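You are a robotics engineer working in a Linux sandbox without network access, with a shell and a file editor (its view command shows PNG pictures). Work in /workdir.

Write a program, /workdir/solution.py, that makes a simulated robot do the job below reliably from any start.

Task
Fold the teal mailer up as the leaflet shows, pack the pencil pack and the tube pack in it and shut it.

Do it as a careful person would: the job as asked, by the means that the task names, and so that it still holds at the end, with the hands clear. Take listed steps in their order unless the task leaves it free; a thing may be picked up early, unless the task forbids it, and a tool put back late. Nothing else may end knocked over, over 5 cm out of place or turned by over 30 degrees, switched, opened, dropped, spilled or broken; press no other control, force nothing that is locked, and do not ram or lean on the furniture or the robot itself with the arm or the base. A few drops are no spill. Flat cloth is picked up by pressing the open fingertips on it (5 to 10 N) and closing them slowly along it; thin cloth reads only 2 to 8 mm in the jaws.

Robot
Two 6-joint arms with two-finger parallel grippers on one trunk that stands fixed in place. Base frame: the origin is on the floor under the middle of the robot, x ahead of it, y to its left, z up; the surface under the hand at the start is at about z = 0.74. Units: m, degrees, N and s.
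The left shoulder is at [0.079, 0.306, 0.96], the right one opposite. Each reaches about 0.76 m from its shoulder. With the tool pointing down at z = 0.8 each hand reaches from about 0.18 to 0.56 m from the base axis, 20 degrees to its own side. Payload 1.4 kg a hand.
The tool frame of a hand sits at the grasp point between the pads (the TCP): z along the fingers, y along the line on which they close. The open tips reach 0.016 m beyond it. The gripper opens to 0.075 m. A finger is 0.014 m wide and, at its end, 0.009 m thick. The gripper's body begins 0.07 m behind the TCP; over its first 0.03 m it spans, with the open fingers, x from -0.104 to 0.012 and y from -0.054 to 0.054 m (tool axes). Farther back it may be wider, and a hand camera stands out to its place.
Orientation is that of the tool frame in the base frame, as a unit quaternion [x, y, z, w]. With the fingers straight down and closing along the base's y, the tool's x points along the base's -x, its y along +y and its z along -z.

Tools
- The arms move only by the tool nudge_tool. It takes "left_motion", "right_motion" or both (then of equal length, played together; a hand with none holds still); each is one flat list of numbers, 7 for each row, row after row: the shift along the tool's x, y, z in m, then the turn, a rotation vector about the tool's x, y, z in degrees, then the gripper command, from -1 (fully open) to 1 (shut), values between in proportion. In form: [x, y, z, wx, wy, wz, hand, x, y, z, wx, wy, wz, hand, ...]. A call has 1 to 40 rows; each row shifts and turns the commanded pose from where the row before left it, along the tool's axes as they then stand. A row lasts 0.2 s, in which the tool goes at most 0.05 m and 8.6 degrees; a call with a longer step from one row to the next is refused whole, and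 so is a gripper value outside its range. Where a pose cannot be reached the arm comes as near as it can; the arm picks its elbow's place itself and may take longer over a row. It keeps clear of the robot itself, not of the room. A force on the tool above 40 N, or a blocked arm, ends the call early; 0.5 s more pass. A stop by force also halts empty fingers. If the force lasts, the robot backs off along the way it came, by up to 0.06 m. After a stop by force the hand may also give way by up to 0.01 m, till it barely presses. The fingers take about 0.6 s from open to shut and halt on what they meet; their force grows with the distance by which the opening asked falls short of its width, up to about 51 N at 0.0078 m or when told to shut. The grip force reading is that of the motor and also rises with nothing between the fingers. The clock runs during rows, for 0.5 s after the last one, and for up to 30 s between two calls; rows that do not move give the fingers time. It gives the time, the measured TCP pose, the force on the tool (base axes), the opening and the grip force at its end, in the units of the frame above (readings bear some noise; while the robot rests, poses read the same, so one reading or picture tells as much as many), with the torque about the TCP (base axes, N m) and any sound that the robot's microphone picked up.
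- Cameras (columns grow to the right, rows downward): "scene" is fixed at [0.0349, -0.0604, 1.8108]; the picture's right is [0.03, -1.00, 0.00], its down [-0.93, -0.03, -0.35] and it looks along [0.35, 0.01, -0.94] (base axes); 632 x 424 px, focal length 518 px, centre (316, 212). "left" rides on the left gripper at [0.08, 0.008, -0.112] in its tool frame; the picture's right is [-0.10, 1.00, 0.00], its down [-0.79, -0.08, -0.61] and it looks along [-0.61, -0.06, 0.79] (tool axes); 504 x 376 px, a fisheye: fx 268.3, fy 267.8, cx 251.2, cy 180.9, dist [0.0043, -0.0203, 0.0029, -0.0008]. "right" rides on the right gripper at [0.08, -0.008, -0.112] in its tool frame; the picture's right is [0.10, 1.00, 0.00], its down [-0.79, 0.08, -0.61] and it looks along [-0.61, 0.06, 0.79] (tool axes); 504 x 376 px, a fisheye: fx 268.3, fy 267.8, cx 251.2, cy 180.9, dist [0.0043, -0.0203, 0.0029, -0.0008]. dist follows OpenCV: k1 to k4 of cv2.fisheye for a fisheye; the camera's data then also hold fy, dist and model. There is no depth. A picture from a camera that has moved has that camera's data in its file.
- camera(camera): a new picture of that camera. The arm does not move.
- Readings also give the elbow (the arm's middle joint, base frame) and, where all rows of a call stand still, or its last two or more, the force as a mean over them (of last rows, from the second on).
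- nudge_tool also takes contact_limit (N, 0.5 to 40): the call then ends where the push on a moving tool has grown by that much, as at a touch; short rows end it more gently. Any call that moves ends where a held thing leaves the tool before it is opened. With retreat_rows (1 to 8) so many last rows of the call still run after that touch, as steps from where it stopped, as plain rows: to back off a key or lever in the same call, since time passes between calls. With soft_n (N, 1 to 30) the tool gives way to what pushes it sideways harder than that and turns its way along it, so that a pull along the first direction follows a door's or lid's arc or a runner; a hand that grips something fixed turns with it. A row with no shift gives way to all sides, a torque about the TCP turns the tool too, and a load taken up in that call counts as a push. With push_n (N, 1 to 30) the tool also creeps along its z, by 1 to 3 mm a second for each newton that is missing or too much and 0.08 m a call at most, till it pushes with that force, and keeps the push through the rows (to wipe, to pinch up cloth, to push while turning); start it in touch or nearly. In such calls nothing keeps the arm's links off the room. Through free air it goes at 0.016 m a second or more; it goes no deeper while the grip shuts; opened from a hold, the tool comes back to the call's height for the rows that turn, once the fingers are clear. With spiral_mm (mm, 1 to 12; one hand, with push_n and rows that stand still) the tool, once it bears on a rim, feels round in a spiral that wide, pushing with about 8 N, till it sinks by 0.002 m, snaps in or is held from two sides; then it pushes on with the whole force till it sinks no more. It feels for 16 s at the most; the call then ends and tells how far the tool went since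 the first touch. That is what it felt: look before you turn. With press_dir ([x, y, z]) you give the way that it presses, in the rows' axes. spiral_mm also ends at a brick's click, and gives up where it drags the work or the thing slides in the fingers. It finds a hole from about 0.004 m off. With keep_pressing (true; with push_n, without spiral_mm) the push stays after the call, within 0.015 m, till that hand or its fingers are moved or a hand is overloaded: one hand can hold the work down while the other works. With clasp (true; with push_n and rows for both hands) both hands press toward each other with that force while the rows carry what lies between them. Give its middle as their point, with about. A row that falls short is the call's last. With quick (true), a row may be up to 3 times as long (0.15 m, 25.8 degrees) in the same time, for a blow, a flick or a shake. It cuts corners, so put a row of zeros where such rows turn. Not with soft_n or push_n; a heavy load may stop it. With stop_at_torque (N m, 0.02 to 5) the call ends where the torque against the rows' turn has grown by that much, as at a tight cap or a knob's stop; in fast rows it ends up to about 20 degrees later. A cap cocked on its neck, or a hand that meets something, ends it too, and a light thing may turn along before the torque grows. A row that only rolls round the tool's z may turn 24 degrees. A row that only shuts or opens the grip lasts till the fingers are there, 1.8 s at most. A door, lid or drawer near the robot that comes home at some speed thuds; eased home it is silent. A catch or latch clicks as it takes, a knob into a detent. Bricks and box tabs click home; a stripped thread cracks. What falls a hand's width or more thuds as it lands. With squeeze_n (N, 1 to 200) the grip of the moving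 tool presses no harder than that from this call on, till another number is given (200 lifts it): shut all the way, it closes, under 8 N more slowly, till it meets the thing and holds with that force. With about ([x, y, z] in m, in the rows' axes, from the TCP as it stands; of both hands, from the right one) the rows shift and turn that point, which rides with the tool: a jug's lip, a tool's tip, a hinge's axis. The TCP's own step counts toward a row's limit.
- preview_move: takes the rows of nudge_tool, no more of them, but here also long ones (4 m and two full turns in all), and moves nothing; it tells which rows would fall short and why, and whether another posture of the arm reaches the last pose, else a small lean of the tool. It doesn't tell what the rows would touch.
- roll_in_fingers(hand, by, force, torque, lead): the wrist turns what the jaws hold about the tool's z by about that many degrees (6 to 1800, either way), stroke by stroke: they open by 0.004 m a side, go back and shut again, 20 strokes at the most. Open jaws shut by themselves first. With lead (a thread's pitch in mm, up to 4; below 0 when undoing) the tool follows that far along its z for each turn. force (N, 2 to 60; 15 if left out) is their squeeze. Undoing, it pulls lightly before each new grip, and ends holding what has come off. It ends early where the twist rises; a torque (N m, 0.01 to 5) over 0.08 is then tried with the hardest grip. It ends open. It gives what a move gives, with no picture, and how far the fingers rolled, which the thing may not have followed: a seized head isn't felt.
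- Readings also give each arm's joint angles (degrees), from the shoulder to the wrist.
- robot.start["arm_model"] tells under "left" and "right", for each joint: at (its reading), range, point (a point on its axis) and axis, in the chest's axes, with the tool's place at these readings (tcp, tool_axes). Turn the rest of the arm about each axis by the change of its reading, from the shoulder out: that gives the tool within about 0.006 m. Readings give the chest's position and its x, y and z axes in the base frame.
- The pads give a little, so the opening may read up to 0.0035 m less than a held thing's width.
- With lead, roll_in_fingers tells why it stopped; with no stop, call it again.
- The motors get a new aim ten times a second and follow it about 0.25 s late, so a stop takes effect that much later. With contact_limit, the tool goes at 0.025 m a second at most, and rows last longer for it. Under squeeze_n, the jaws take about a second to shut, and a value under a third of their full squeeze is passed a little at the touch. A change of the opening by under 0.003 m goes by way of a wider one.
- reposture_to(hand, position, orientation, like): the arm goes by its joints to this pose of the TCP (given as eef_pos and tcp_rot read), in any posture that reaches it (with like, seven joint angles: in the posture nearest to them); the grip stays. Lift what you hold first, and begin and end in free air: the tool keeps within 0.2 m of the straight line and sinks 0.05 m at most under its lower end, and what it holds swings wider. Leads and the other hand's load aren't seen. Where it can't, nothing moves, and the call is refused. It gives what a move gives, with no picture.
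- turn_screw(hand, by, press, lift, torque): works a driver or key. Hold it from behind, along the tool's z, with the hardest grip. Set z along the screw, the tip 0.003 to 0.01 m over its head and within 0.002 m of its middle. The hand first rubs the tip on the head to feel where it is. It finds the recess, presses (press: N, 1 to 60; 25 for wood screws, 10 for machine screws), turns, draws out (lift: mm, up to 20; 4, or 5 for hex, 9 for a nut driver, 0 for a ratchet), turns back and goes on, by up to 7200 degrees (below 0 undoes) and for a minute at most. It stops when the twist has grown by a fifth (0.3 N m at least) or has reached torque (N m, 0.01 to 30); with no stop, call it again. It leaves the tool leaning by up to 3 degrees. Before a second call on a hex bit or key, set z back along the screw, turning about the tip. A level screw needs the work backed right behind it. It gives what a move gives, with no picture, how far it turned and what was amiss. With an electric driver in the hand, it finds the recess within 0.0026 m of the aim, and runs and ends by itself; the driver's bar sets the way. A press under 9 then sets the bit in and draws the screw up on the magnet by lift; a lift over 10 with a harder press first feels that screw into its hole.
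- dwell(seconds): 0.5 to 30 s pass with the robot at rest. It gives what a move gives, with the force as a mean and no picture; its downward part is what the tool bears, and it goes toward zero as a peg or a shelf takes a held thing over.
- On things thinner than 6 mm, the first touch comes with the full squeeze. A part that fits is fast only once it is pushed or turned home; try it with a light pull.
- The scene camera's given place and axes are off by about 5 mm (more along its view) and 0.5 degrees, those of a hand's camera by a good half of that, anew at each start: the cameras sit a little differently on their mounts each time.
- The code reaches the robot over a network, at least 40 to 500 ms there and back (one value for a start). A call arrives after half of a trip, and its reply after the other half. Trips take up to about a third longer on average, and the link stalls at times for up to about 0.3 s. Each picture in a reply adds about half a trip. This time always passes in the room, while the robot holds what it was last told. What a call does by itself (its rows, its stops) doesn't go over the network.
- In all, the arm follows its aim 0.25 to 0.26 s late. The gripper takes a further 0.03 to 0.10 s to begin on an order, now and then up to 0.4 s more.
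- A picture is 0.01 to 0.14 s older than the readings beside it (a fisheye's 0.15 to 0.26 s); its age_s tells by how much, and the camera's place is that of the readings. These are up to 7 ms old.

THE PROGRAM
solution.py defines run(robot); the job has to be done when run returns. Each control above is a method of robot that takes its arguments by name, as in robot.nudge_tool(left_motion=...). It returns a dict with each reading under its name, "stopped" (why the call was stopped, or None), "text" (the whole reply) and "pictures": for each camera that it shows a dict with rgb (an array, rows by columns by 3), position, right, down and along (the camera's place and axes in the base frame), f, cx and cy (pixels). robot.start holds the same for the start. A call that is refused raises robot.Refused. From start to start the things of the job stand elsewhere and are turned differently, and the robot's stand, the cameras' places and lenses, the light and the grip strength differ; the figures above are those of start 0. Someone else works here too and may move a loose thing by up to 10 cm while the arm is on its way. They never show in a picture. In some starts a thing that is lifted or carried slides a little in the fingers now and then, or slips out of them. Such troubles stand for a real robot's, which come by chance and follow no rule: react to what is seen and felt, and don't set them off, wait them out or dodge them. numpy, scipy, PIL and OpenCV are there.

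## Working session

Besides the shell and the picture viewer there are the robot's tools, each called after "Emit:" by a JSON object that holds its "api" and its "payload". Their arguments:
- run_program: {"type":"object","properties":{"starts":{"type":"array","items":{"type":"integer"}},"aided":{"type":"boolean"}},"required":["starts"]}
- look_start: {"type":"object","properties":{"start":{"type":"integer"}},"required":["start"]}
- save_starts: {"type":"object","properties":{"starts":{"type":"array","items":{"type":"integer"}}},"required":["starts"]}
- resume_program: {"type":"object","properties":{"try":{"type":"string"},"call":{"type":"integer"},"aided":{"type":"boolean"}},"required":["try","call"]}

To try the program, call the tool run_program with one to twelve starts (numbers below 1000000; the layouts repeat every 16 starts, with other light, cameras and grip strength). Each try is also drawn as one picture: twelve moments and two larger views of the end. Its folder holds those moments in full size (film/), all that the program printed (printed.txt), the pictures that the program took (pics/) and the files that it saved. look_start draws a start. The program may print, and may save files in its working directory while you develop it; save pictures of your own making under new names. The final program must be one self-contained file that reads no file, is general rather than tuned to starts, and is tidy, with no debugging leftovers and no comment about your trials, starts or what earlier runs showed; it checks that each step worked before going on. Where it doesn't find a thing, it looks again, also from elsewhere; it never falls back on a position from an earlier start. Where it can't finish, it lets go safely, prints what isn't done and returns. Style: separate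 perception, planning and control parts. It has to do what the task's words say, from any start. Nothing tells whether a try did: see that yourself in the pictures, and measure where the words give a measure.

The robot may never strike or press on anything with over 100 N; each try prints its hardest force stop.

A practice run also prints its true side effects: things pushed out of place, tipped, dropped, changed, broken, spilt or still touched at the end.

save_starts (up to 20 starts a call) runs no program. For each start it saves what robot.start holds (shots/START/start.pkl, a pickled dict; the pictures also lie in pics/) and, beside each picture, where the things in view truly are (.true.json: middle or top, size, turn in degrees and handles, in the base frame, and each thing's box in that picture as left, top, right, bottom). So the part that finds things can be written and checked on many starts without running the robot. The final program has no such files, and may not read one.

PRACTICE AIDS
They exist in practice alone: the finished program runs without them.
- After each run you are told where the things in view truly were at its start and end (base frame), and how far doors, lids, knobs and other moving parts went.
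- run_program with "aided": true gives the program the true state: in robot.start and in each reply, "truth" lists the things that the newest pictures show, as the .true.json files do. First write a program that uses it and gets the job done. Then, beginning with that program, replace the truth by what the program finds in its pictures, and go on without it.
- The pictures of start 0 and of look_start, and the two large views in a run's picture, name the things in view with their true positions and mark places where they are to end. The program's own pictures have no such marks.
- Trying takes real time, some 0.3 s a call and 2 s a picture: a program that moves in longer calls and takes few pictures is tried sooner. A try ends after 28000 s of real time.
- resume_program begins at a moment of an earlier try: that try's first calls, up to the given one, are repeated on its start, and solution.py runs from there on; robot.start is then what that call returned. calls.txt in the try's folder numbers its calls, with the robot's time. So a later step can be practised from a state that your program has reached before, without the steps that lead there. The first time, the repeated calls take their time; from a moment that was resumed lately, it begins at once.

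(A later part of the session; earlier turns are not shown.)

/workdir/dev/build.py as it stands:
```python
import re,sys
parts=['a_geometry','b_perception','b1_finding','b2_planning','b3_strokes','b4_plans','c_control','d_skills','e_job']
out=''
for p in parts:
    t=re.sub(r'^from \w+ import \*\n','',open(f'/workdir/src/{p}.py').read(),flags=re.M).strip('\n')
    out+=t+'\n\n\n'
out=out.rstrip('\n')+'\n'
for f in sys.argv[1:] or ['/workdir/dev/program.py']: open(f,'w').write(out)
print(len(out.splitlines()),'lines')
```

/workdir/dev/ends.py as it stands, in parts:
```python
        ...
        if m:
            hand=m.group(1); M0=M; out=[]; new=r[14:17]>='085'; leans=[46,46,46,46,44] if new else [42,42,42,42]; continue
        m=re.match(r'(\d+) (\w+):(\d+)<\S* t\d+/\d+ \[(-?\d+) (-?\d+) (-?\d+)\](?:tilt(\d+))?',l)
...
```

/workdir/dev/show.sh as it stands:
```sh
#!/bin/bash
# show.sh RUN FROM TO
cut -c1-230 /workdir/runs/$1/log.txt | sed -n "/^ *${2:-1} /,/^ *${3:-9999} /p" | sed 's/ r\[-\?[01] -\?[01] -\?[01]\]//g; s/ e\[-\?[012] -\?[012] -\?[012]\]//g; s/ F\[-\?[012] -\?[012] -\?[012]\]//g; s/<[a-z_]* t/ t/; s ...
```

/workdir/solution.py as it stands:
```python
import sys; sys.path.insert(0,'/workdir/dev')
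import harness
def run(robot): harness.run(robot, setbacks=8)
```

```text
truly, at the start (base frame, m): teal mailer middle [0.521, -0.236, 0.742], turned 157.0 degrees; pencil pack middle [0.375, 0.171, 0.748], turned 87.0 degrees; teal mailer inside top [0.519, -0.239, 0.743], turned 157.0 degrees; tube pack middle [0.605, -0.475, 0.748], turned 69.0 degrees; teal mailer right inner wall middle [0.354, -0.164, 0.742], turned to 0.0 degrees (shut 90.0, open 0.0); teal mailer right wall top middle [0.383, -0.177, 0.742], turned to 0.0 degrees (shut 90.0, open 0.0); teal mailer right front ear middle [0.453, -0.121, 0.742], turned to -0.0 degrees (shut 90.0, open 0.0); teal mailer right outer wall middle [0.413, -0.19, 0.742], turned to -0.0 degrees (shut 90.0, open 0.0); teal mailer tuck flap middle [0.428, -0.451, 0.742], turned to 0.0 degrees (shut 90.0, open 0.0); teal mailer right back ear middle [0.391, -0.266, 0.742], turned to -0.0 degrees (shut 90.0, open 0.0); teal mailer right lid wing middle [0.368, -0.344, 0.742], turned to -0.0 degrees (shut 90.0, open 0.0); teal mailer front wall middle [0.552, -0.162, 0.742], turned to 0.0 degrees (shut 90.0, open 0.0); teal mailer lid middle [0.458, -0.382, 0.742], turned to -0.1 degrees (shut 90.0, open 0.0); teal mailer back wall middle [0.489, -0.31, 0.742], turned to -0.0 degrees (shut 90.0, open 0.0); teal mailer left lid wing middle [0.548, -0.421, 0.742], turned to -0.0 degrees (shut 90.0, open 0.0)
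truly, at the end (base frame, m): teal mailer middle [0.393, 0.035, 0.741], turned -84.0 degrees; pencil pack middle [0.392, 0.034, 0.751], turned 94.0 degrees; teal mailer inside top [0.397, 0.035, 0.743], turned -84.0 degrees; tube pack middle [0.391, 0.033, 0.768], turned 95.0 degrees; teal mailer left wall top middle [0.384, 0.12, 0.8], turned to 85.8 degrees (shut 90.0, open 0.0); teal mailer left outer wall middle [0.383, 0.123, 0.771], turned to 89.5 degrees (shut 90.0, open 0.0); teal mailer left inner wall middle [0.384, 0.116, 0.772], turned to 93.5 degrees (shut 90.0, open 0.0); teal mailer left lid wing middle [0.386, 0.107, 0.777], turned to 103.3 degrees (shut 90.0, open 0.0); teal mailer right wall top middle [0.401, -0.05, 0.8], turned to 89.1 degrees (shut 90.0, open 0.0); teal mailer lid middle [0.393, 0.035, 0.797], turned to 91.1 degrees (shut 90.0, open 0.0); teal mailer right inner wall middle [0.401, -0.046, 0.771], turned to 90.2 degrees (shut 90.0, open 0.0); teal mailer front wall middle [0.341, 0.03, 0.77], turned to 89.1 degrees (shut 90.0, open 0.0); teal mailer tuck flap middle [0.344, 0.03, 0.77], turned to 88.5 degrees (shut 90.0, open 0.0); teal mailer back wall middle [0.443, 0.04, 0.771], turned to 91.3 degrees (shut 90.0, open 0.0)
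truly, parts that move: teal mailer right inner wall turns from 90 (shut) to 0 (open) degrees: 0 at the start, 0 to 111.6 on the way, 90.2 at the end; teal mailer right wall top turns from 90 (shut) to 0 (open) degrees: 0 at the start, -0.1 to 99.2 on the way, 89.1 at the end; teal mailer right front ear turns from 90 (shut) to 0 (open) degrees: -0 at the start, -11.6 to 172 on the way, 89.4 at the end; teal mailer right outer wall turns from 90 (shut) to 0 (open) degrees: -0 at the start, -0.6 to 90.5 on the way, 89.5 at the end; teal mailer tuck flap turns from 90 (shut) to 0 (open) degrees: 0 at the start, -0.3 to 122.1 on the way, 88.5 at the end; teal mailer right back ear turns from 90 (shut) to 0 (open) degrees: -0 at the start, -78.8 to 168.6 on the way, 89.5 at the end; teal mailer right lid wing turns from 90 (shut) to 0 (open) degrees: -0 at the start, -0.1 to 172 on the way, 96.3 at the end; teal mailer front wall turns from 90 (shut) to 0 (open) degrees: 0 at the start, 0 to 143.9 on the way, 89.1 at the end
END 0@0 1@7 2@71 3@117 4@169 5@212 6@226 7@250 n 305 t779 wall1403 [393 35 -84] back=91* be+=90* be-=90 front=89 fe+=89 fe-=89 in+=90 in-=94 lid=91 out+=90 out-=90 top+=89 top-=86 tuck=88* wing+=96* wing-=103 pen[1 -1 11 -2 0]in tub[2 -2 28 -1 0]in

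start 86: the program ran to its end; ended at 853 s after 325 calls; force stops 1, the hardest at 40 N; side effects: none; picture: runs/086_start86/film.png
truly, at the start (base frame, m): teal mailer middle [0.419, -0.023, 0.742], turned -88.0 degrees; pencil pack middle [0.596, 0.212, 0.748], turned -102.0 degrees; teal mailer inside top [0.423, -0.023, 0.743], turned -88.0 degrees; tube pack middle [0.58, -0.294, 0.748], turned -120.0 degrees; teal mailer left inner wall middle [0.414, 0.158, 0.742], turned to 0.0 degrees (shut 90.0, open 0.0); teal mailer right inner wall middle [0.424, -0.204, 0.742], turned to 0.0 degrees (shut 90.0, open 0.0); teal mailer right wall top middle [0.423, -0.173, 0.742], turned to 0.0 degrees (shut 90.0, open 0.0); teal mailer left wall top middle [0.415, 0.127, 0.742], turned to 0.0 degrees (shut 90.0, open 0.0)
truly, at the end (base frame, m): teal mailer middle [0.399, 0.029, 0.741], turned -88.0 degrees; pencil pack middle [0.4, 0.028, 0.751], turned -88.0 degrees; teal mailer inside top [0.403, 0.029, 0.743], turned -88.0 degrees; tube pack middle [0.399, 0.022, 0.768], turned -89.0 degrees; teal mailer left wall top middle [0.397, 0.114, 0.8], turned to 87.7 degrees (shut 90.0, open 0.0); teal mailer left outer wall middle [0.397, 0.117, 0.771], turned to 89.5 degrees (shut 90.0, open 0.0); teal mailer left inner wall middle [0.397, 0.11, 0.772], turned to 91.5 degrees (shut 90.0, open 0.0); teal mailer left lid wing middle [0.398, 0.101, 0.778], turned to 103.3 degrees (shut 90.0, open 0.0); teal mailer right wall top middle [0.402, -0.056, 0.8], turned to 88.9 degrees (shut 90.0, open 0.0); teal mailer right outer wall middle [0.402, -0.06, 0.771], turned to 89.5 degrees (shut 90.0, open 0.0); teal mailer lid middle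 [0.4, 0.029, 0.798], turned to 90.1 degrees (shut 90.0, open 0.0); teal mailer right inner wall middle [0.402, -0.052, 0.771], turned to 90.4 degrees (shut 90.0, open 0.0); teal mailer tuck flap middle [0.35, 0.028, 0.771], turned to 89.5 degrees (shut 90.0, open 0.0); teal mailer front wall middle [0.347, 0.027, 0.77], turned to 89.1 degrees (shut 90.0, open 0.0); teal mailer back wall middle [0.45, 0.03, 0.771], turned to 91.3 degrees (shut 90.0, open 0.0)
truly, parts that move: teal mailer left inner wall turns from 90 (shut) to 0 (open) degrees: 0 at the start, -0.1 to 108.8 on the way, 91.5 at the end; teal mailer right inner wall turns from 90 (shut) to 0 (open) degrees: 0 at the start, -0.1 to 106.2 on the way, 90.4 at the end; teal mailer right wall top turns from 90 (shut) to 0 (open) degrees: 0 at the start, -0.1 to 99 on the way, 88.9 at the end; teal mailer left wall top turns from 90 (shut) to 0 (open) degrees: 0 at the start, -0.2 to 98.2 on the way, 87.7 at the end; teal mailer right front ear turns from 90 (shut) to 0 (open) degrees: -0 at the start, -12 to 171.9 on the way, 89.4 at the end; teal mailer right outer wall turns from 90 (shut) to 0 (open) degrees: -0 at the start, -0 to 90.4 on the way, 89.5 at the end; teal mailer left front ear turns from 90 (shut) to 0 (open) degrees: -0 at the start, -11.6 to 171.7 on the way, 89.4 at the end; teal mailer left outer wall turns from 90 (shut) to 0 (open) degrees: -0 at the start, -0 to 90.5 on the way, 89.5 at the end
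END 0@0 1@4 2@105 3@151 4@203 5@242 6@256 7@270 n 325 t853 wall1569 [399 29 -88] back=91* be+=90* be-=90 front=89* fe+=89 fe-=89 in+=90 in-=92 lid=90 out+=90 out-=90 top+=89 top-=88 tuck=90 wing+=96* wing-=103 pen[1 1 11 -0 0]in tub[7 -0 28 -1 0]in

start 88: the program ran to its end; ended at 1011 s after 361 calls; force stops 0; side effects: none; picture: runs/086_start88/film.png
truly, at the start (base frame, m): teal mailer middle [0.302, -0.113, 0.741], turned -81.0 degrees; pencil pack middle [0.283, 0.226, 0.748], turned -61.0 degrees; teal mailer inside top [0.306, -0.112, 0.743], turned -81.0 degrees; tube pack middle [0.562, -0.282, 0.748], turned -2.0 degrees; teal mailer left wall top middle [0.278, 0.035, 0.741], turned to -0.0 degrees (shut 90.0, open 0.0); teal mailer right wall top middle [0.326, -0.261, 0.741], turned to -0.0 degrees (shut 90.0, open 0.0); teal mailer right inner wall middle [0.331, -0.292, 0.741], turned to -0.0 degrees (shut 90.0, open 0.0); teal mailer left inner wall middle [0.273, 0.066, 0.741], turned to -0.0 degrees (shut 90.0, open 0.0); teal mailer left outer wall middle [0.284, 0.003, 0.741], turned to -0.0 degrees (shut 90.0, open 0.0); teal mailer right outer wall middle [0.321, -0.229, 0.741], turned to -0.0 degrees (shut 90.0, open 0.0); teal mailer left front ear middle [0.207, -0.019, 0.741], turned to -0.0 degrees (shut 90.0, open 0.0); teal mailer left back ear middle [0.363, 0.006, 0.741], turned to 0.0 degrees (shut 90.0, open 0.0); teal mailer right front ear middle [0.241, -0.231, 0.741], turned to -0.0 degrees (shut 90.0, open 0.0); teal mailer right back ear middle [0.397, -0.206, 0.741], turned to 0.0 degrees (shut 90.0, open 0.0); teal mailer left lid wing middle [0.444, 0.009, 0.741], turned to 0.0 degrees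 (shut 90.0, open 0.0); teal mailer front wall middle [0.223, -0.126, 0.741], turned to 0.0 degrees (shut 90.0, open 0.0)
truly, at the end (base frame, m): teal mailer middle [0.406, 0.036, 0.741], turned -81.0 degrees; pencil pack middle [0.408, 0.033, 0.751], turned -81.0 degrees; teal mailer inside top [0.41, 0.036, 0.743], turned -81.0 degrees; tube pack middle [0.409, 0.027, 0.768], turned 100.0 degrees; teal mailer left wall top middle [0.394, 0.12, 0.8], turned to 87.9 degrees (shut 90.0, open 0.0); teal mailer left outer wall middle [0.393, 0.123, 0.771], turned to 89.5 degrees (shut 90.0, open 0.0); teal mailer left inner wall middle [0.394, 0.116, 0.772], turned to 91.4 degrees (shut 90.0, open 0.0); teal mailer left lid wing middle [0.397, 0.107, 0.777], turned to 103.3 degrees (shut 90.0, open 0.0); teal mailer right wall top middle [0.419, -0.048, 0.799], turned to 93.5 degrees (shut 90.0, open 0.0); teal mailer lid middle [0.407, 0.036, 0.797], turned to 91.3 degrees (shut 90.0, open 0.0); teal mailer front wall middle [0.355, 0.028, 0.77], turned to 89.1 degrees (shut 90.0, open 0.0); teal mailer tuck flap middle [0.358, 0.028, 0.769], turned to 88.2 degrees (shut 90.0, open 0.0); teal mailer right outer wall middle [0.42, -0.052, 0.771], turned to 89.5 degrees (shut 90.0, open 0.0); teal mailer right inner wall middle [0.419, -0.045, 0.771], turned to 85.8 degrees (shut 90.0, open 0.0); teal mailer back wall middle [0.457, 0.043, 0.771], turned to 91.3 degrees (shut 90.0, open 0.0)
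truly, parts that move: teal mailer left wall top turns from 90 (shut) to 0 (open) degrees: -0 at the start, -0.1 to 99.2 on the way, 87.9 at the end; teal mailer right wall top turns from 90 (shut) to 0 (open) degrees: -0 at the start, -0.1 to 99.1 on the way, 93.5 at the end; teal mailer right inner wall turns from 90 (shut) to 0 (open) degrees: -0 at the start, -0 to 107.7 on the way, 85.8 at the end; teal mailer left inner wall turns from 90 (shut) to 0 (open) degrees: -0 at the start, -0.1 to 103.8 on the way, 91.4 at the end; teal mailer left outer wall turns from 90 (shut) to 0 (open) degrees: -0 at the start, -0 to 90.5 on the way, 89.5 at the end; teal mailer right outer wall turns from 90 (shut) to 0 (open) degrees: -0 at the start, -0.1 to 90.5 on the way, 89.5 at the end; teal mailer left front ear turns from 90 (shut) to 0 (open) degrees: -0 at the start, -10.2 to 171.9 on the way, 89.4 at the end; teal mailer left back ear turns from 90 (shut) to 0 (open) degrees: 0 at the start, -78.8 to 172 on the way, 89.5 at the end
call 269 stow:11<put_in [380 1 -89] back=87 be+=89* be-=89 front=88 fe+=89* fe-=89 in+=85 in-=92 lid=-41 out+=90* out-=90 top+=94 top-=88 tuck=14 pen[387 206 748 -86 0] tub[414 -460 748 0 0]
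Setback while trying to put the pencil pack in: stopped in row 19 (left hand): the held thing left the tool; the commanded pose is now the measured one
END 0@0 1@7 2@130 3@154 4@216 5@261 6@292 7@306 n 361 t1010 wall1615 [406 36 -81] back=91* be+=90* be-=90 front=89 fe+=89 fe-=89 in+=86* in-=91 lid=91 out+=90 out-=90 top+=94 top-=88 tuck=88 wing+=97* wing-=103 pen[3 2 11 -0 0]in tub[9 2 28 1 0]in

start 90: the program ran to its end; ended at 853 s after 293 calls; force stops 0; side effects: none; picture: runs/086_start90/film.png
truly, at the start (base frame, m): teal mailer middle [0.434, 0.146, 0.742], turned -73.0 degrees; pencil pack middle [0.55, 0.419, 0.748], turned 118.0 degrees; teal mailer inside top [0.438, 0.148, 0.743], turned -73.0 degrees; tube pack middle [0.585, -0.052, 0.748], turned -85.0 degrees; teal mailer left inner wall middle [0.383, 0.32, 0.742], turned to 0.0 degrees (shut 90.0, open 0.0); teal mailer left wall top middle [0.392, 0.29, 0.742], turned to 0.0 degrees (shut 90.0, open 0.0); teal mailer left front ear middle [0.328, 0.227, 0.742], turned to -0.0 degrees (shut 90.0, open 0.0); teal mailer left outer wall middle [0.401, 0.259, 0.742], turned to -0.0 degrees (shut 90.0, open 0.0)
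truly, at the end (base frame, m): teal mailer middle [0.411, 0.029, 0.741], turned -82.0 degrees; pencil pack middle [0.412, 0.029, 0.751], turned 100.0 degrees; teal mailer inside top [0.415, 0.029, 0.743], turned -82.0 degrees; tube pack middle [0.411, 0.019, 0.768], turned -81.0 degrees; teal mailer left wall top middle [0.399, 0.113, 0.8], turned to 89.7 degrees (shut 90.0, open 0.0); teal mailer left outer wall middle [0.398, 0.116, 0.771], turned to 89.5 degrees (shut 90.0, open 0.0); teal mailer left inner wall middle [0.399, 0.109, 0.771], turned to 89.6 degrees (shut 90.0, open 0.0); teal mailer left lid wing middle [0.401, 0.1, 0.777], turned to 103.3 degrees (shut 90.0, open 0.0); teal mailer right wall top middle [0.423, -0.056, 0.8], turned to 86.7 degrees (shut 90.0, open 0.0); teal mailer lid middle [0.411, 0.029, 0.797], turned to 91.0 degrees (shut 90.0, open 0.0); teal mailer right outer wall middle [0.424, -0.059, 0.771], turned to 89.5 degrees (shut 90.0, open 0.0); teal mailer right inner wall middle [0.423, -0.052, 0.772], turned to 92.5 degrees (shut 90.0, open 0.0); teal mailer front wall middle [0.36, 0.021, 0.77], turned to 89.1 degrees (shut 90.0, open 0.0); teal mailer tuck flap middle [0.363, 0.022, 0.77], turned to 88.5 degrees (shut 90.0, open 0.0); teal mailer back wall middle [0.461, 0.036, 0.771], turned to 91.3 degrees (shut 90.0, open 0.0)
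truly, parts that move: teal mailer left inner wall turns from 90 (shut) to 0 (open) degrees: 0 at the start, -0.1 to 109.3 on the way, 89.6 at the end; teal mailer left wall top turns from 90 (shut) to 0 (open) degrees: 0 at the start, 0 to 99.3 on the way, 89.7 at the end; teal mailer left front ear turns from 90 (shut) to 0 (open) degrees: -0 at the start, -10.5 to 170.5 on the way, 89.4 at the end; teal mailer left outer wall turns from 90 (shut) to 0 (open) degrees: -0 at the start, -0 to 90.4 on the way, 89.5 at the end; teal mailer front wall turns from 90 (shut) to 0 (open) degrees: -0 at the start, -0 to 143.1 on the way, 89.1 at the end; teal mailer left back ear turns from 90 (shut) to 0 (open) degrees: 0 at the start, -74.4 to 172 on the way, 89.5 at the end; teal mailer back wall turns from 90 (shut) to 0 (open) degrees: 0 at the start, -0.1 to 162.5 on the way, 91.3 at the end; teal mailer left lid wing turns from 90 (shut) to 0 (open) degrees: -0 at the start, -0 to 172 on the way, 103.3 at the end
END 0@0 1@7 2@72 3@118 4@172 5@211 6@224 7@238 n 293 t853 wall1487 [411 29 -82] back=91* be+=90* be-=90 front=89* fe+=89 fe-=89 in+=92 in-=90 lid=91 out+=90 out-=90 top+=87 top-=90 tuck=88* wing+=97 wing-=103 pen[0 1 11 2 0]in tub[10 -1 28 1 0]in
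```

```bash
cd /workdir
sed -i "s/leans=\[46,46,46,46,44\] if new/leans=[52,52,52,52,44] if r[14:17]>='086' else [46,46,46,46,44] if new/" dev/ends.py; python dev/ends.py 086 | cut -c1-170; grep -h "stopped" runs/086_start86/log.txt | cut -c1-250; dev/show.sh 086_start71 92 104 | cut -c1-240
```

```text
086_start52 R t8 0/0/0 al18 pp3 | t0 14/7/6 al17 pp5 | t0 67/6/6 al23 pp20
086_start52 L t9 1/1/0 al22 pp12 | t1 12/7/6 al18 pp7 | t0 70/7/6 al20 pp26
086_start66 R t8 0/0/0 al17 pp7 | t0 14/7/6 al17 pp8 | t0 67/7/6 al23 pp21
086_start66 L t9 1/1/0 al21 pp13 | t1 12/6/5 al15 pp7 | t0 68/6/5 al22 pp21
086_start71 L t9 0/0/0 al21 pp10 | t0 14/7/6 al16 pp9 | t0 68/7/6 al21 pp24
086_start71 R t9 1/1/0 al22 pp11 | t1 14/7/6 al18 pp11 | t0 68/7/6 al20 pp22
086_start78 L t8 0/0/0 al19 pp5 | t0 14/7/6 al17 pp8 | t0 68/7/6 al21 pp24
086_start78 R t8 1/1/0 al18 pp9 | t1 12/6/6 al16 pp7 | t0 69/6/6 al21 pp23
086_start79 L t8 0/0/0 al18 pp3 | t0 14/8/7 al17 pp8 | t0 68/6/7 al22 pp23
086_start79 R t9 2/1/0 al26 pp13 | t3 14/8/7 al29 pp20 | t2 69/6/5 al26 pp30
086_start80 L t8 2/0/0 al22 pp8 | t0 14/7/6 al17 pp7 | t0 69/7/6 al22 pp24
086_start80 R t9 1/1/0 al22 pp13 | t1 12/6/6 al16 pp9 | t0 68/6/6 al23 pp22
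086_start81 L t9 0/0/0 al22 pp8 | t0 13/7/6 al15 pp6 | t0 67/7/6 al21 pp22
086_start81 R t9 1/1/0 al21 pp12 | t1 13/6/6 al17 pp8 | t0 68/6/6 al22 pp22
086_start83 L t8 0/0/0 al19 pp4 | t0 13/7/6 al16 pp5 | t0 66/7/6 al22 pp20
086_start83 R t9 1/1/0 al23 pp13 | t1 13/7/6 al19 pp10 | t0 69/7/6 al21 pp25
086_start85 L t8 0/0/0 al19 pp4 | t0 14/7/6 al17 pp7 | t0 66/7/6 al22 pp21
086_start85 R t9 1/1/0 al22 pp11 | t2 13/7/6 al21 pp12 | t1 69/7/6 al23 pp28
086_start86 L t9 0/0/0 al21 pp9 | t0 14/7/6 al14 pp9 | t0 67/7/6 al21 pp24
086_start86 R t9 1/1/0 al20 pp14 | t1 12/7/6 al15 pp10 | t0 69/7/6 al21 pp25
086_start88 L t9 0/0/0 al22 pp11 | t0 14/7/6 al17 pp9 | t0 68/7/6 al24 pp23
086_start88 R t8 1/1/0 al19 pp10 | t1 13/7/6 al19 pp11 | t0 69/7/6 al20 pp24
086_start90 R t9 0/0/0 al23 pp6 | t0 14/8/7 al17 pp7 | t0 68/6/5 al22 pp21
086_start90 L t9 1/1/0 al22 pp14 | t1 12/6/6 al15 pp9 | t0 69/6/6 al22 pp23
32 tip_up:19<pinch t98/430 [418 -26 -87]  |R[-52 -80 7] e[2 -7 6] r[-2 1 0] F[-1 2 -1] w66.3 g0 {'stopped': 'stopped in row 3 (right hand): the force on the tool passed its limit at 40 N (the readings are from after the stop); the commanded pose is n
92 retire:6 t268/661 [368 -31 180]  |R[66 356 237] e[-1 -3 3] w74.9 
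93 approach:7 t273/666 [368 -31 180]  |L[23 -18 43] e[3 2 -0] w0.1 g42 
   94 LOOK left approach:8<crease_back good n115 s0.90 a0.97 loc[-0 1 -4] dM[-3 3 -1]  ['back'] 6.1s
95 crease_back:11 t282/684 [369 -32 180] front=74 |L[24 -21 8] e[4 -1 3] F[0 -1 4] w0.1 g41 
96 crease_back:12 t283/686 [369 -32 180] front=66 |L[24 -33 1] e[4 -13 -2] r[-4 0 -0] F[2 -4 24] w0.1 g41 
97 approach:7 t287/692 [369 -32 180]  |L[23 -33 1] e[3 -13 -2] r[-4 0 -0] F[2 -5 23] w0.1 g41 |R[2 275 21] w35.8 
   98 LOOK right approach:8<clamp good n92 s0.76 a0.96 dM[-1 4 -1]   2.7s
99 clamp:11 t292/707 [369 -32 180]  |L[23 -34 1] e[3 -13 -2] r[-4 0 -0] F[1 -3 23] w0.1 g42 |R[2 244 12] w35.8 
100 clamp:12 t294/710 [369 -33 180] front=60 tuck=50 |L[24 -31 5] e[4 -10 2] r[-2 -1 0] w0.1 |R[0 229 27] e[0 4 -4] r[-11 0 0] w1.8 g59 {'stopped': 'stopped in row 4 (left hand): the force on t
SETBACK clamp:12<crease_back stopped in row 4 (left hand): the force on the tool passed its limit at 40 N (the readings are from after the stop); the commanded pose is now the measured one
101 let_go:6 t297/714 [369 -33 180]  |L[25 -52 89] w24.0 
102 let_go:6 t300/717 [369 -33 180] tuck=40 |R[11 274 98] w25.7 
103 retire:6 t303/720 [369 -33 180]  |L[76 -421 241] e[-0 3 7] w74.8 
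104 _anchor:6 t304/721 [369 -33 180]  
```

```bash
cd /workdir && python dev/build.py solution.py && cp solution.py old/solution_087.py && grep -n "open(\|pickle\|truth\|/workdir" solution.py; python -c "import solution; print(solution.run)"
```

```text
2698 lines
<function run at 0x7fd4d3f4cc20>
```

Emit:
{"api": "run_program", "payload": {"starts": [1001,1003,1004,1005,1006,1007,1008,1010,1012,1013,1015,1016], "aided": false}}

```text
start 1001: the program ran to its end; ended at 924 s after 331 calls; force stops 0; side effects: none; picture: runs/087_start1001/film.png
truly, at the start (base frame, m): teal mailer middle [0.497, 0.101, 0.741], turned -133.0 degrees; pencil pack middle [0.546, 0.373, 0.748], turned 124.0 degrees; teal mailer inside top [0.5, 0.098, 0.743], turned -133.0 degrees; tube pack middle [0.508, -0.16, 0.748], turned -11.0 degrees
truly, at the end (base frame, m): teal mailer middle [0.405, 0.051, 0.741], turned -81.0 degrees; pencil pack middle [0.406, 0.049, 0.751], turned 99.0 degrees; teal mailer inside top [0.409, 0.051, 0.743], turned -81.0 degrees; tube pack middle [0.409, 0.044, 0.768], turned 99.0 degrees; teal mailer left wall top middle [0.391, 0.135, 0.799], turned to 93.5 degrees (shut 90.0, open 0.0); teal mailer left outer wall middle [0.391, 0.138, 0.771], turned to 89.5 degrees (shut 90.0, open 0.0); teal mailer left lid wing middle [0.393, 0.122, 0.778], turned to 103.3 degrees (shut 90.0, open 0.0); teal mailer lid middle [0.405, 0.051, 0.799], turned to 89.4 degrees (shut 90.0, open 0.0); teal mailer right wall top middle [0.419, -0.033, 0.8], turned to 85.3 degrees (shut 90.0, open 0.0); teal mailer tuck flap middle [0.357, 0.043, 0.773], turned to 90.2 degrees (shut 90.0, open 0.0); teal mailer front wall middle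 [0.354, 0.042, 0.77], turned to 89.1 degrees (shut 90.0, open 0.0); teal mailer right outer wall middle [0.42, -0.037, 0.771], turned to 89.5 degrees (shut 90.0, open 0.0); teal mailer back wall middle [0.455, 0.059, 0.771], turned to 91.3 degrees (shut 90.0, open 0.0); teal mailer right inner wall middle [0.419, -0.03, 0.772], turned to 94.0 degrees (shut 90.0, open 0.0)
truly, parts that move: teal mailer front wall turns from 90 (shut) to 0 (open) degrees: 0 at the start, -0.7 to 141.2 on the way, 89.1 at the end; teal mailer right front ear turns from 90 (shut) to 0 (open) degrees: -0 at the start, -5 to 168.6 on the way, 89.4 at the end; teal mailer left front ear turns from 90 (shut) to 0 (open) degrees: -0 at the start, -6.7 to 171.8 on the way, 89.4 at the end; teal mailer right inner wall turns from 90 (shut) to 0 (open) degrees: -0 at the start, -0.1 to 109.2 on the way, 94 at the end; teal mailer right wall top turns from 90 (shut) to 0 (open) degrees: -0 at the start, -0.1 to 99 on the way, 85.3 at the end; teal mailer right outer wall turns from 90 (shut) to 0 (open) degrees: -0 at the start, -0.6 to 90.4 on the way, 89.5 at the end; teal mailer left outer wall turns from 90 (shut) to 0 (open) degrees: -0 at the start, -0 to 90.4 on the way, 89.5 at the end; teal mailer right back ear turns from 90 (shut) to 0 (open) degrees: 0 at the start, -78.8 to 171.7 on the way, 89.5 at the end
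Setback while trying to stand the front wall: the tube pack is not in the jaws
Setback while trying to stand the front wall: the right hand cannot reach [0.389 0.035 0.774]

start 1003: the program ran to its end; ended at 696 s after 261 calls; force stops 0; side effects: none; picture: runs/087_start1003/film.png
truly, at the start (base frame, m): teal mailer middle [0.42, -0.096, 0.741], turned -115.0 degrees; pencil pack middle [0.562, 0.269, 0.748], turned -137.0 degrees; teal mailer inside top [0.424, -0.098, 0.743], turned -115.0 degrees; tube pack middle [0.618, -0.369, 0.748], turned 166.0 degrees; teal mailer right inner wall middle [0.343, -0.26, 0.741], turned to -0.0 degrees (shut 90.0, open 0.0); teal mailer right wall top middle [0.356, -0.232, 0.741], turned to -0.0 degrees (shut 90.0, open 0.0); teal mailer right outer wall middle [0.37, -0.202, 0.741], turned to -0.0 degrees (shut 90.0, open 0.0); teal mailer right front ear middle [0.303, -0.159, 0.741], turned to -0.0 degrees (shut 90.0, open 0.0); teal mailer right back ear middle [0.446, -0.227, 0.741], turned to 0.0 degrees (shut 90.0, open 0.0)
truly, at the end (base frame, m): teal mailer middle [0.412, 0.042, 0.741], turned -83.0 degrees; pencil pack middle [0.409, 0.04, 0.751], turned 97.0 degrees; teal mailer inside top [0.416, 0.042, 0.743], turned -83.0 degrees; tube pack middle [0.411, 0.031, 0.768], turned -82.0 degrees; teal mailer left wall top middle [0.402, 0.126, 0.8], turned to 86.9 degrees (shut 90.0, open 0.0); teal mailer left outer wall middle [0.402, 0.13, 0.771], turned to 89.5 degrees (shut 90.0, open 0.0); teal mailer left lid wing middle [0.404, 0.113, 0.778], turned to 103.3 degrees (shut 90.0, open 0.0); teal mailer lid middle [0.412, 0.042, 0.799], turned to 89.4 degrees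 (shut 90.0, open 0.0); teal mailer right wall top middle [0.422, -0.043, 0.799], turned to 93.6 degrees (shut 90.0, open 0.0); teal mailer tuck flap middle [0.363, 0.036, 0.773], turned to 90.2 degrees (shut 90.0, open 0.0); teal mailer front wall middle [0.361, 0.036, 0.77], turned to 89.1 degrees (shut 90.0, open 0.0); teal mailer right inner wall middle [0.422, -0.039, 0.771], turned to 85.7 degrees (shut 90.0, open 0.0); teal mailer back wall middle [0.463, 0.047, 0.771], turned to 91.3 degrees (shut 90.0, open 0.0)
truly, parts that move: teal mailer right inner wall turns from 90 (shut) to 0 (open) degrees: -0 at the start, -0.1 to 102.5 on the way, 85.7 at the end; teal mailer right wall top turns from 90 (shut) to 0 (open) degrees: -0 at the start, -0.1 to 97.7 on the way, 93.6 at the end; teal mailer right outer wall turns from 90 (shut) to 0 (open) degrees: -0 at the start, -0.7 to 90.5 on the way, 89.5 at the end; teal mailer right front ear turns from 90 (shut) to 0 (open) degrees: -0 at the start, -10.4 to 169.2 on the way, 89.4 at the end; teal mailer right back ear turns from 90 (shut) to 0 (open) degrees: 0 at the start, -78.8 to 171.3 on the way, 89.5 at the end; teal mailer front wall turns from 90 (shut) to 0 (open) degrees: 0 at the start, 0 to 142.8 on the way, 89.1 at the end; teal mailer right lid wing turns from 90 (shut) to 0 (open) degrees: 0 at the start, -0.2 to 172 on the way, 96.5 at the end; teal mailer back wall turns from 90 (shut) to 0 (open) degrees: -0 at the start, -0.1 to 163.2 on the way, 91.3 at the end

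start 1004: the program ran to its end; ended at 830 s after 313 calls; force stops 0; side effects: none; picture: runs/087_start1004/film.png
truly, at the start (base frame, m): teal mailer middle [0.364, -0.069, 0.741], turned -70.0 degrees; pencil pack middle [0.457, 0.299, 0.748], turned 68.0 degrees; teal mailer inside top [0.367, -0.068, 0.743], turned -70.0 degrees; tube pack middle [0.619, -0.341, 0.748], turned -15.0 degrees; teal mailer right front ear middle [0.326, -0.197, 0.741], turned to -0.0 degrees (shut 90.0, open 0.0); teal mailer right inner wall middle [0.426, -0.24, 0.741], turned to -0.0 degrees (shut 90.0, open 0.0); teal mailer right wall top middle [0.415, -0.21, 0.741], turned to -0.0 degrees (shut 90.0, open 0.0); teal mailer right outer wall middle [0.404, -0.18, 0.741], turned to -0.0 degrees (shut 90.0, open 0.0); teal mailer left inner wall middle [0.302, 0.101, 0.741], turned to -0.0 degrees (shut 90.0, open 0.0)
truly, at the end (base frame, m): teal mailer middle [0.405, 0.049, 0.741], turned -80.0 degrees; pencil pack middle [0.405, 0.047, 0.751], turned -80.0 degrees; teal mailer inside top [0.409, 0.05, 0.743], turned -80.0 degrees; tube pack middle [0.405, 0.039, 0.768], turned 99.0 degrees; teal mailer left wall top middle [0.391, 0.133, 0.8], turned to 84.4 degrees (shut 90.0, open 0.0); teal mailer left outer wall middle [0.391, 0.136, 0.771], turned to 89.5 degrees (shut 90.0, open 0.0); teal mailer left lid wing middle [0.394, 0.12, 0.778], turned to 103.3 degrees (shut 90.0, open 0.0); teal mailer lid middle [0.406, 0.049, 0.799], turned to 89.7 degrees (shut 90.0, open 0.0); teal mailer right wall top middle [0.42, -0.035, 0.799], turned to 91.7 degrees (shut 90.0, open 0.0); teal mailer tuck flap middle [0.357, 0.041, 0.772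], turned to 89.9 degrees (shut 90.0, open 0.0); teal mailer front wall middle [0.354, 0.04, 0.77], turned to 89.1 degrees (shut 90.0, open 0.0); teal mailer right inner wall middle [0.419, -0.031, 0.771], turned to 87.6 degrees (shut 90.0, open 0.0); teal mailer back wall middle [0.456, 0.057, 0.771], turned to 91.3 degrees (shut 90.0, open 0.0)
truly, parts that move: teal mailer right front ear turns from 90 (shut) to 0 (open) degrees: -0 at the start, -10.7 to 171.8 on the way, 89.4 at the end; teal mailer right inner wall turns from 90 (shut) to 0 (open) degrees: -0 at the start, -0 to 110 on the way, 87.6 at the end; teal mailer right wall top turns from 90 (shut) to 0 (open) degrees: -0 at the start, -0.1 to 98.9 on the way, 91.7 at the end; teal mailer right outer wall turns from 90 (shut) to 0 (open) degrees: -0 at the start, -0 to 90.5 on the way, 89.5 at the end; teal mailer left inner wall turns from 90 (shut) to 0 (open) degrees: -0 at the start, -0 to 111.1 on the way, 94.9 at the end; teal mailer front wall turns from 90 (shut) to 0 (open) degrees: 0 at the start, 0 to 143 on the way, 89.1 at the end; teal mailer left wall top turns from 90 (shut) to 0 (open) degrees: -0 at the start, -0.1 to 98.2 on the way, 84.4 at the end; teal mailer right back ear turns from 90 (shut) to 0 (open) degrees: 0 at the start, -78.8 to 169.7 on the way, 89.5 at the end

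start 1005: the program ran to its end; ended at 908 s after 318 calls; force stops 0; side effects: none; picture: runs/087_start1005/film.png
truly, at the start (base frame, m): teal mailer middle [0.47, -0.169, 0.741], turned 135.0 degrees; pencil pack middle [0.485, 0.175, 0.748], turned -83.0 degrees; teal mailer inside top [0.467, -0.172, 0.743], turned 135.0 degrees; tube pack middle [0.61, -0.422, 0.748], turned -37.0 degrees; teal mailer tuck flap middle [0.304, -0.335, 0.741], turned to -0.0 degrees (shut 90.0, open 0.0); teal mailer right lid wing middle [0.287, -0.213, 0.741], turned to 0.0 degrees (shut 90.0, open 0.0); teal mailer lid middle [0.357, -0.282, 0.741], turned to -0.0 degrees (shut 90.0, open 0.0); teal mailer right back ear middle [0.338, -0.149, 0.741], turned to 0.0 degrees (shut 90.0, open 0.0); teal mailer back wall middle [0.413, -0.226, 0.741], turned to -0.0 degrees (shut 90.0, open 0.0); teal mailer left lid wing middle [0.426, -0.351, 0.741], turned to 0.0 degrees (shut 90.0, open 0.0); teal mailer left back ear middle [0.49, -0.301, 0.741], turned to 0.0 degrees (shut 90.0, open 0.0); teal mailer right outer wall middle [0.386, -0.086, 0.741], turned to -0.0 degrees (shut 90.0, open 0.0); teal mailer right wall top middle [0.364, -0.063, 0.741], turned to -0.0 degrees (shut 90.0, open 0.0); teal mailer right inner wall middle [0.341, -0.041, 0.741], turned to -0.0 degrees (shut 90.0, open 0.0); teal mailer left outer wall middle [0.553, -0.252, 0.741], turned to -0.0 degrees (shut 90.0, open 0.0); teal mailer right front ear middle [0.449, -0.037, 0.741], turned to -0.0 degrees (shut 90.0, open 0.0)
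truly, at the end (base frame, m): teal mailer middle [0.396, 0.043, 0.741], turned -81.0 degrees; pencil pack middle [0.396, 0.04, 0.751], turned -81.0 degrees; teal mailer inside top [0.4, 0.043, 0.743], turned -81.0 degrees; tube pack middle [0.393, 0.038, 0.768], turned 96.0 degrees; teal mailer left wall top middle [0.383, 0.127, 0.799], turned to 92.1 degrees (shut 90.0, open 0.0); teal mailer left outer wall middle [0.382, 0.13, 0.771], turned to 89.5 degrees (shut 90.0, open 0.0); teal mailer left inner wall middle [0.383, 0.123, 0.771], turned to 87.1 degrees (shut 90.0, open 0.0); teal mailer left lid wing middle [0.386, 0.114, 0.777], turned to 103.3 degrees (shut 90.0, open 0.0); teal mailer right wall top middle [0.408, -0.042, 0.8], turned to 90.4 degrees (shut 90.0, open 0.0); teal mailer lid middle [0.396, 0.043, 0.797], turned to 91.2 degrees (shut 90.0, open 0.0); teal mailer right outer wall middle [0.409, -0.045, 0.771], turned to 89.5 degrees (shut 90.0, open 0.0); teal mailer front wall middle [0.344, 0.035, 0.77], turned to 89.1 degrees (shut 90.0, open 0.0); teal mailer tuck flap middle [0.347, 0.035, 0.77], turned to 88.4 degrees (shut 90.0, open 0.0); teal mailer right inner wall middle [0.408, -0.038, 0.771], turned to 88.9 degrees (shut 90.0, open 0.0); teal mailer back wall middle [0.446, 0.05, 0.771], turned to 91.3 degrees (shut 90.0, open 0.0)
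truly, parts that move: teal mailer tuck flap turns from 90 (shut) to 0 (open) degrees: -0 at the start, -0.2 to 121.1 on the way, 88.4 at the end; teal mailer right lid wing turns from 90 (shut) to 0 (open) degrees: 0 at the start, -0.1 to 172 on the way, 96.7 at the end; teal mailer lid turns from 90 (shut) to 0 (open) degrees: -0 at the start, -79.3 to 91.4 on the way, 91.2 at the end; teal mailer right back ear turns from 90 (shut) to 0 (open) degrees: 0 at the start, -78.8 to 169.4 on the way, 89.5 at the end; teal mailer back wall turns from 90 (shut) to 0 (open) degrees: -0 at the start, -0.2 to 163.4 on the way, 91.3 at the end; teal mailer left lid wing turns from 90 (shut) to 0 (open) degrees: 0 at the start, 0 to 172 on the way, 103.3 at the end; teal mailer left back ear turns from 90 (shut) to 0 (open) degrees: 0 at the start, -78.8 to 171.9 on the way, 89.5 at the end; teal mailer right outer wall turns from 90 (shut) to 0 (open) degrees: -0 at the start, -1.9 to 90.5 on the way, 89.5 at the end

start 1006: the program ran to its end; ended at 894 s after 328 calls; force stops 0; side effects: none; picture: runs/087_start1006/film.png
truly, at the start (base frame, m): teal mailer middle [0.467, -0.059, 0.741], turned 139.0 degrees; pencil pack middle [0.339, 0.201, 0.748], turned -173.0 degrees; teal mailer inside top [0.464, -0.063, 0.743], turned 139.0 degrees; tube pack middle [0.526, -0.356, 0.748], turned 163.0 degrees; teal mailer right inner wall middle [0.329, 0.058, 0.741], turned to -0.0 degrees (shut 90.0, open 0.0); teal mailer right wall top middle [0.353, 0.038, 0.741], turned to -0.0 degrees (shut 90.0, open 0.0); teal mailer right outer wall middle [0.377, 0.017, 0.741], turned to -0.0 degrees (shut 90.0, open 0.0); teal mailer right front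 ear middle [0.436, 0.07, 0.741], turned to -0.0 degrees (shut 90.0, open 0.0); teal mailer right back ear middle [0.334, -0.05, 0.741], turned to 0.0 degrees (shut 90.0, open 0.0); teal mailer right lid wing middle [0.288, -0.117, 0.741], turned to 0.0 degrees (shut 90.0, open 0.0); teal mailer front wall middle [0.519, 0.001, 0.741], turned to 0.0 degrees (shut 90.0, open 0.0); teal mailer back wall middle [0.414, -0.121, 0.741], turned to -0.0 degrees (shut 90.0, open 0.0); teal mailer lid middle [0.363, -0.181, 0.741], turned to -0.0 degrees (shut 90.0, open 0.0); teal mailer tuck flap middle [0.314, -0.238, 0.741], turned to -0.0 degrees (shut 90.0, open 0.0); teal mailer left front ear middle [0.6, -0.069, 0.741], turned to -0.0 degrees (shut 90.0, open 0.0); teal mailer left outer wall middle [0.556, -0.136, 0.741], turned to -0.0 degrees (shut 90.0, open 0.0)
truly, at the end (base frame, m): teal mailer middle [0.391, 0.053, 0.741], turned -72.0 degrees; pencil pack middle [0.391, 0.047, 0.751], turned 108.0 degrees; teal mailer inside top [0.395, 0.054, 0.743], turned -72.0 degrees; tube pack middle [0.389, 0.048, 0.768], turned -72.0 degrees; teal mailer left wall top middle [0.365, 0.134, 0.799], turned to 93.1 degrees (shut 90.0, open 0.0); teal mailer left outer wall middle [0.364, 0.137, 0.771], turned to 89.5 degrees (shut 90.0, open 0.0); teal mailer left inner wall middle [0.366, 0.13, 0.771], turned to 86.2 degrees (shut 90.0, open 0.0); teal mailer left lid wing middle [0.37, 0.122, 0.777], turned to 103.3 degrees (shut 90.0, open 0.0); teal mailer lid middle [0.391, 0.053, 0.798], turned to 90.9 degrees (shut 90.0, open 0.0); teal mailer right wall top middle [0.417, -0.028, 0.799], turned to 91.0 degrees (shut 90.0, open 0.0); teal mailer back wall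 middle [0.44, 0.068, 0.771], turned to 91.3 degrees (shut 90.0, open 0.0); teal mailer tuck flap middle [0.345, 0.038, 0.77], turned to 88.7 degrees (shut 90.0, open 0.0); teal mailer front wall middle [0.342, 0.037, 0.77], turned to 89.1 degrees (shut 90.0, open 0.0); teal mailer right outer wall middle [0.418, -0.031, 0.771], turned to 89.5 degrees (shut 90.0, open 0.0); teal mailer right inner wall middle [0.416, -0.025, 0.771], turned to 88.3 degrees (shut 90.0, open 0.0); teal mailer right lid wing middle [0.415, -0.018, 0.777], turned to 96.4 degrees (shut 90.0, open 0.0)
truly, parts that move: teal mailer right inner wall turns from 90 (shut) to 0 (open) degrees: -0 at the start, -0.1 to 98.2 on the way, 88.3 at the end; teal mailer right wall top turns from 90 (shut) to 0 (open) degrees: -0 at the start, -0.1 to 99.4 on the way, 91 at the end; teal mailer right outer wall turns from 90 (shut) to 0 (open) degrees: -0 at the start, -0 to 90.4 on the way, 89.5 at the end; teal mailer right front ear turns from 90 (shut) to 0 (open) degrees: -0 at the start, -11.8 to 170.8 on the way, 89.4 at the end; teal mailer right back ear turns from 90 (shut) to 0 (open) degrees: 0 at the start, -77.2 to 169.7 on the way, 89.5 at the end; teal mailer right lid wing turns from 90 (shut) to 0 (open) degrees: 0 at the start, -0.2 to 172 on the way, 96.4 at the end; teal mailer front wall turns from 90 (shut) to 0 (open) degrees: 0 at the start, 0 to 144.1 on the way, 89.1 at the end; teal mailer back wall turns from 90 (shut) to 0 (open) degrees: -0 at the start, -0.1 to 162.9 on the way, 91.3 at the end
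Setback while trying to stand the front wall: the right hand cannot reach [0.447 0.038 0.813]

start 1007: the program ran to its end; ended at 979 s after 420 calls; force stops 9, the hardest at 40 N; side effects: none; picture: runs/087_start1007/film.png
truly, at the start (base frame, m): teal mailer middle [0.437, -0.029, 0.741], turned 108.0 degrees; pencil pack middle [0.243, 0.261, 0.748], turned 123.0 degrees; teal mailer inside top [0.433, -0.03, 0.743], turned 108.0 degrees; tube pack middle [0.362, -0.258, 0.748], turned 140.0 degrees; teal mailer left lid wing middle [0.315, -0.171, 0.741], turned to 0.0 degrees (shut 90.0, open 0.0); teal mailer left back ear middle [0.395, -0.155, 0.741], turned to 0.0 degrees (shut 90.0, open 0.0); teal mailer lid middle [0.285, -0.078, 0.741], turned to -0.0 degrees (shut 90.0, open 0.0); teal mailer left wall top middle [0.483, -0.171, 0.741], turned to -0.0 degrees (shut 90.0, open 0.0); teal mailer left outer wall middle [0.473, -0.14, 0.741], turned to -0.0 degrees (shut 90.0, open 0.0); teal mailer right lid wing middle [0.255, 0.015, 0.741], turned to 0.0 degrees (shut 90.0, open 0.0); teal mailer back wall middle [0.36, -0.054, 0.741], turned to -0.0 degrees (shut 90.0, open 0.0); teal mailer left inner wall middle [0.493, -0.201, 0.741], turned to -0.0 degrees (shut 90.0, open 0.0); teal mailer right back ear middle [0.328, 0.049, 0.741], turned to 0.0 degrees (shut 90.0, open 0.0); teal mailer tuck flap middle [0.214, -0.101, 0.741], turned to -0.0 degrees (shut 90.0, open 0.0); teal mailer right wall top middle [0.39, 0.114, 0.741], turned to -0.0 degrees (shut 90.0, open 0.0); teal mailer right inner wall middle [0.381, 0.144, 0.741], turned to -0.0 degrees (shut 90.0, open 0.0)
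truly, at the end (base frame, m): teal mailer middle [0.383, 0.038, 0.741], turned -82.0 degrees; pencil pack middle [0.381, 0.036, 0.751], turned 98.0 degrees; teal mailer inside top [0.387, 0.039, 0.743], turned -82.0 degrees; tube pack middle [0.383, 0.032, 0.768], turned -82.0 degrees; teal mailer left wall top middle [0.371, 0.123, 0.8], turned to 88.0 degrees (shut 90.0, open 0.0); teal mailer left outer wall middle [0.37, 0.126, 0.771], turned to 89.5 degrees (shut 90.0, open 0.0); teal mailer left inner wall middle [0.371, 0.119, 0.772], turned to 91.3 degrees (shut 90.0, open 0.0); teal mailer left lid wing middle [0.374, 0.11, 0.777], turned to 103.3 degrees (shut 90.0, open 0.0); teal mailer right wall top middle [0.395, -0.046, 0.799], turned to 91.0 degrees (shut 90.0, open 0.0); teal mailer lid middle [0.383, 0.038, 0.797], turned to 91.2 degrees (shut 90.0, open 0.0); teal mailer right outer wall middle [0.396, -0.049, 0.771], turned to 89.5 degrees (shut 90.0, open 0.0); teal mailer right inner wall middle [0.395, -0.042, 0.771], turned to 88.3 degrees (shut 90.0, open 0.0); teal mailer front wall middle [0.332, 0.031, 0.77], turned to 89.1 degrees (shut 90.0, open 0.0); teal mailer tuck flap middle [0.335, 0.031, 0.77], turned to 88.4 degrees (shut 90.0, open 0.0); teal mailer back wall middle [0.433, 0.045, 0.771], turned to 91.3 degrees (shut 90.0, open 0.0)
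truly, parts that move: teal mailer left lid wing turns from 90 (shut) to 0 (open) degrees: 0 at the start, 0 to 172 on the way, 103.3 at the end; teal mailer left back ear turns from 90 (shut) to 0 (open) degrees: 0 at the start, -76.7 to 168.4 on the way, 89.5 at the end; teal mailer lid turns from 90 (shut) to 0 (open) degrees: -0 at the start, -76.7 to 91.4 on the way, 91.2 at the end; teal mailer left wall top turns from 90 (shut) to 0 (open) degrees: -0 at the start, -0 to 98 on the way, 88 at the end; teal mailer left outer wall turns from 90 (shut) to 0 (open) degrees: -0 at the start, -0 to 90.5 on the way, 89.5 at the end; teal mailer right lid wing turns from 90 (shut) to 0 (open) degrees: 0 at the start, 0 to 172 on the way, 95.7 at the end; teal mailer back wall turns from 90 (shut) to 0 (open) degrees: -0 at the start, -0.3 to 162.9 on the way, 91.3 at the end; teal mailer left inner wall turns from 90 (shut) to 0 (open) degrees: -0 at the start, -0 to 107.4 on the way, 91.3 at the end
Setback while trying to stand the front wall: the wing- flap does not come up

start 1008: the program ran to its end; ended at 982 s after 329 calls; force stops 0; side effects: none; picture: runs/087_start1008/film.png
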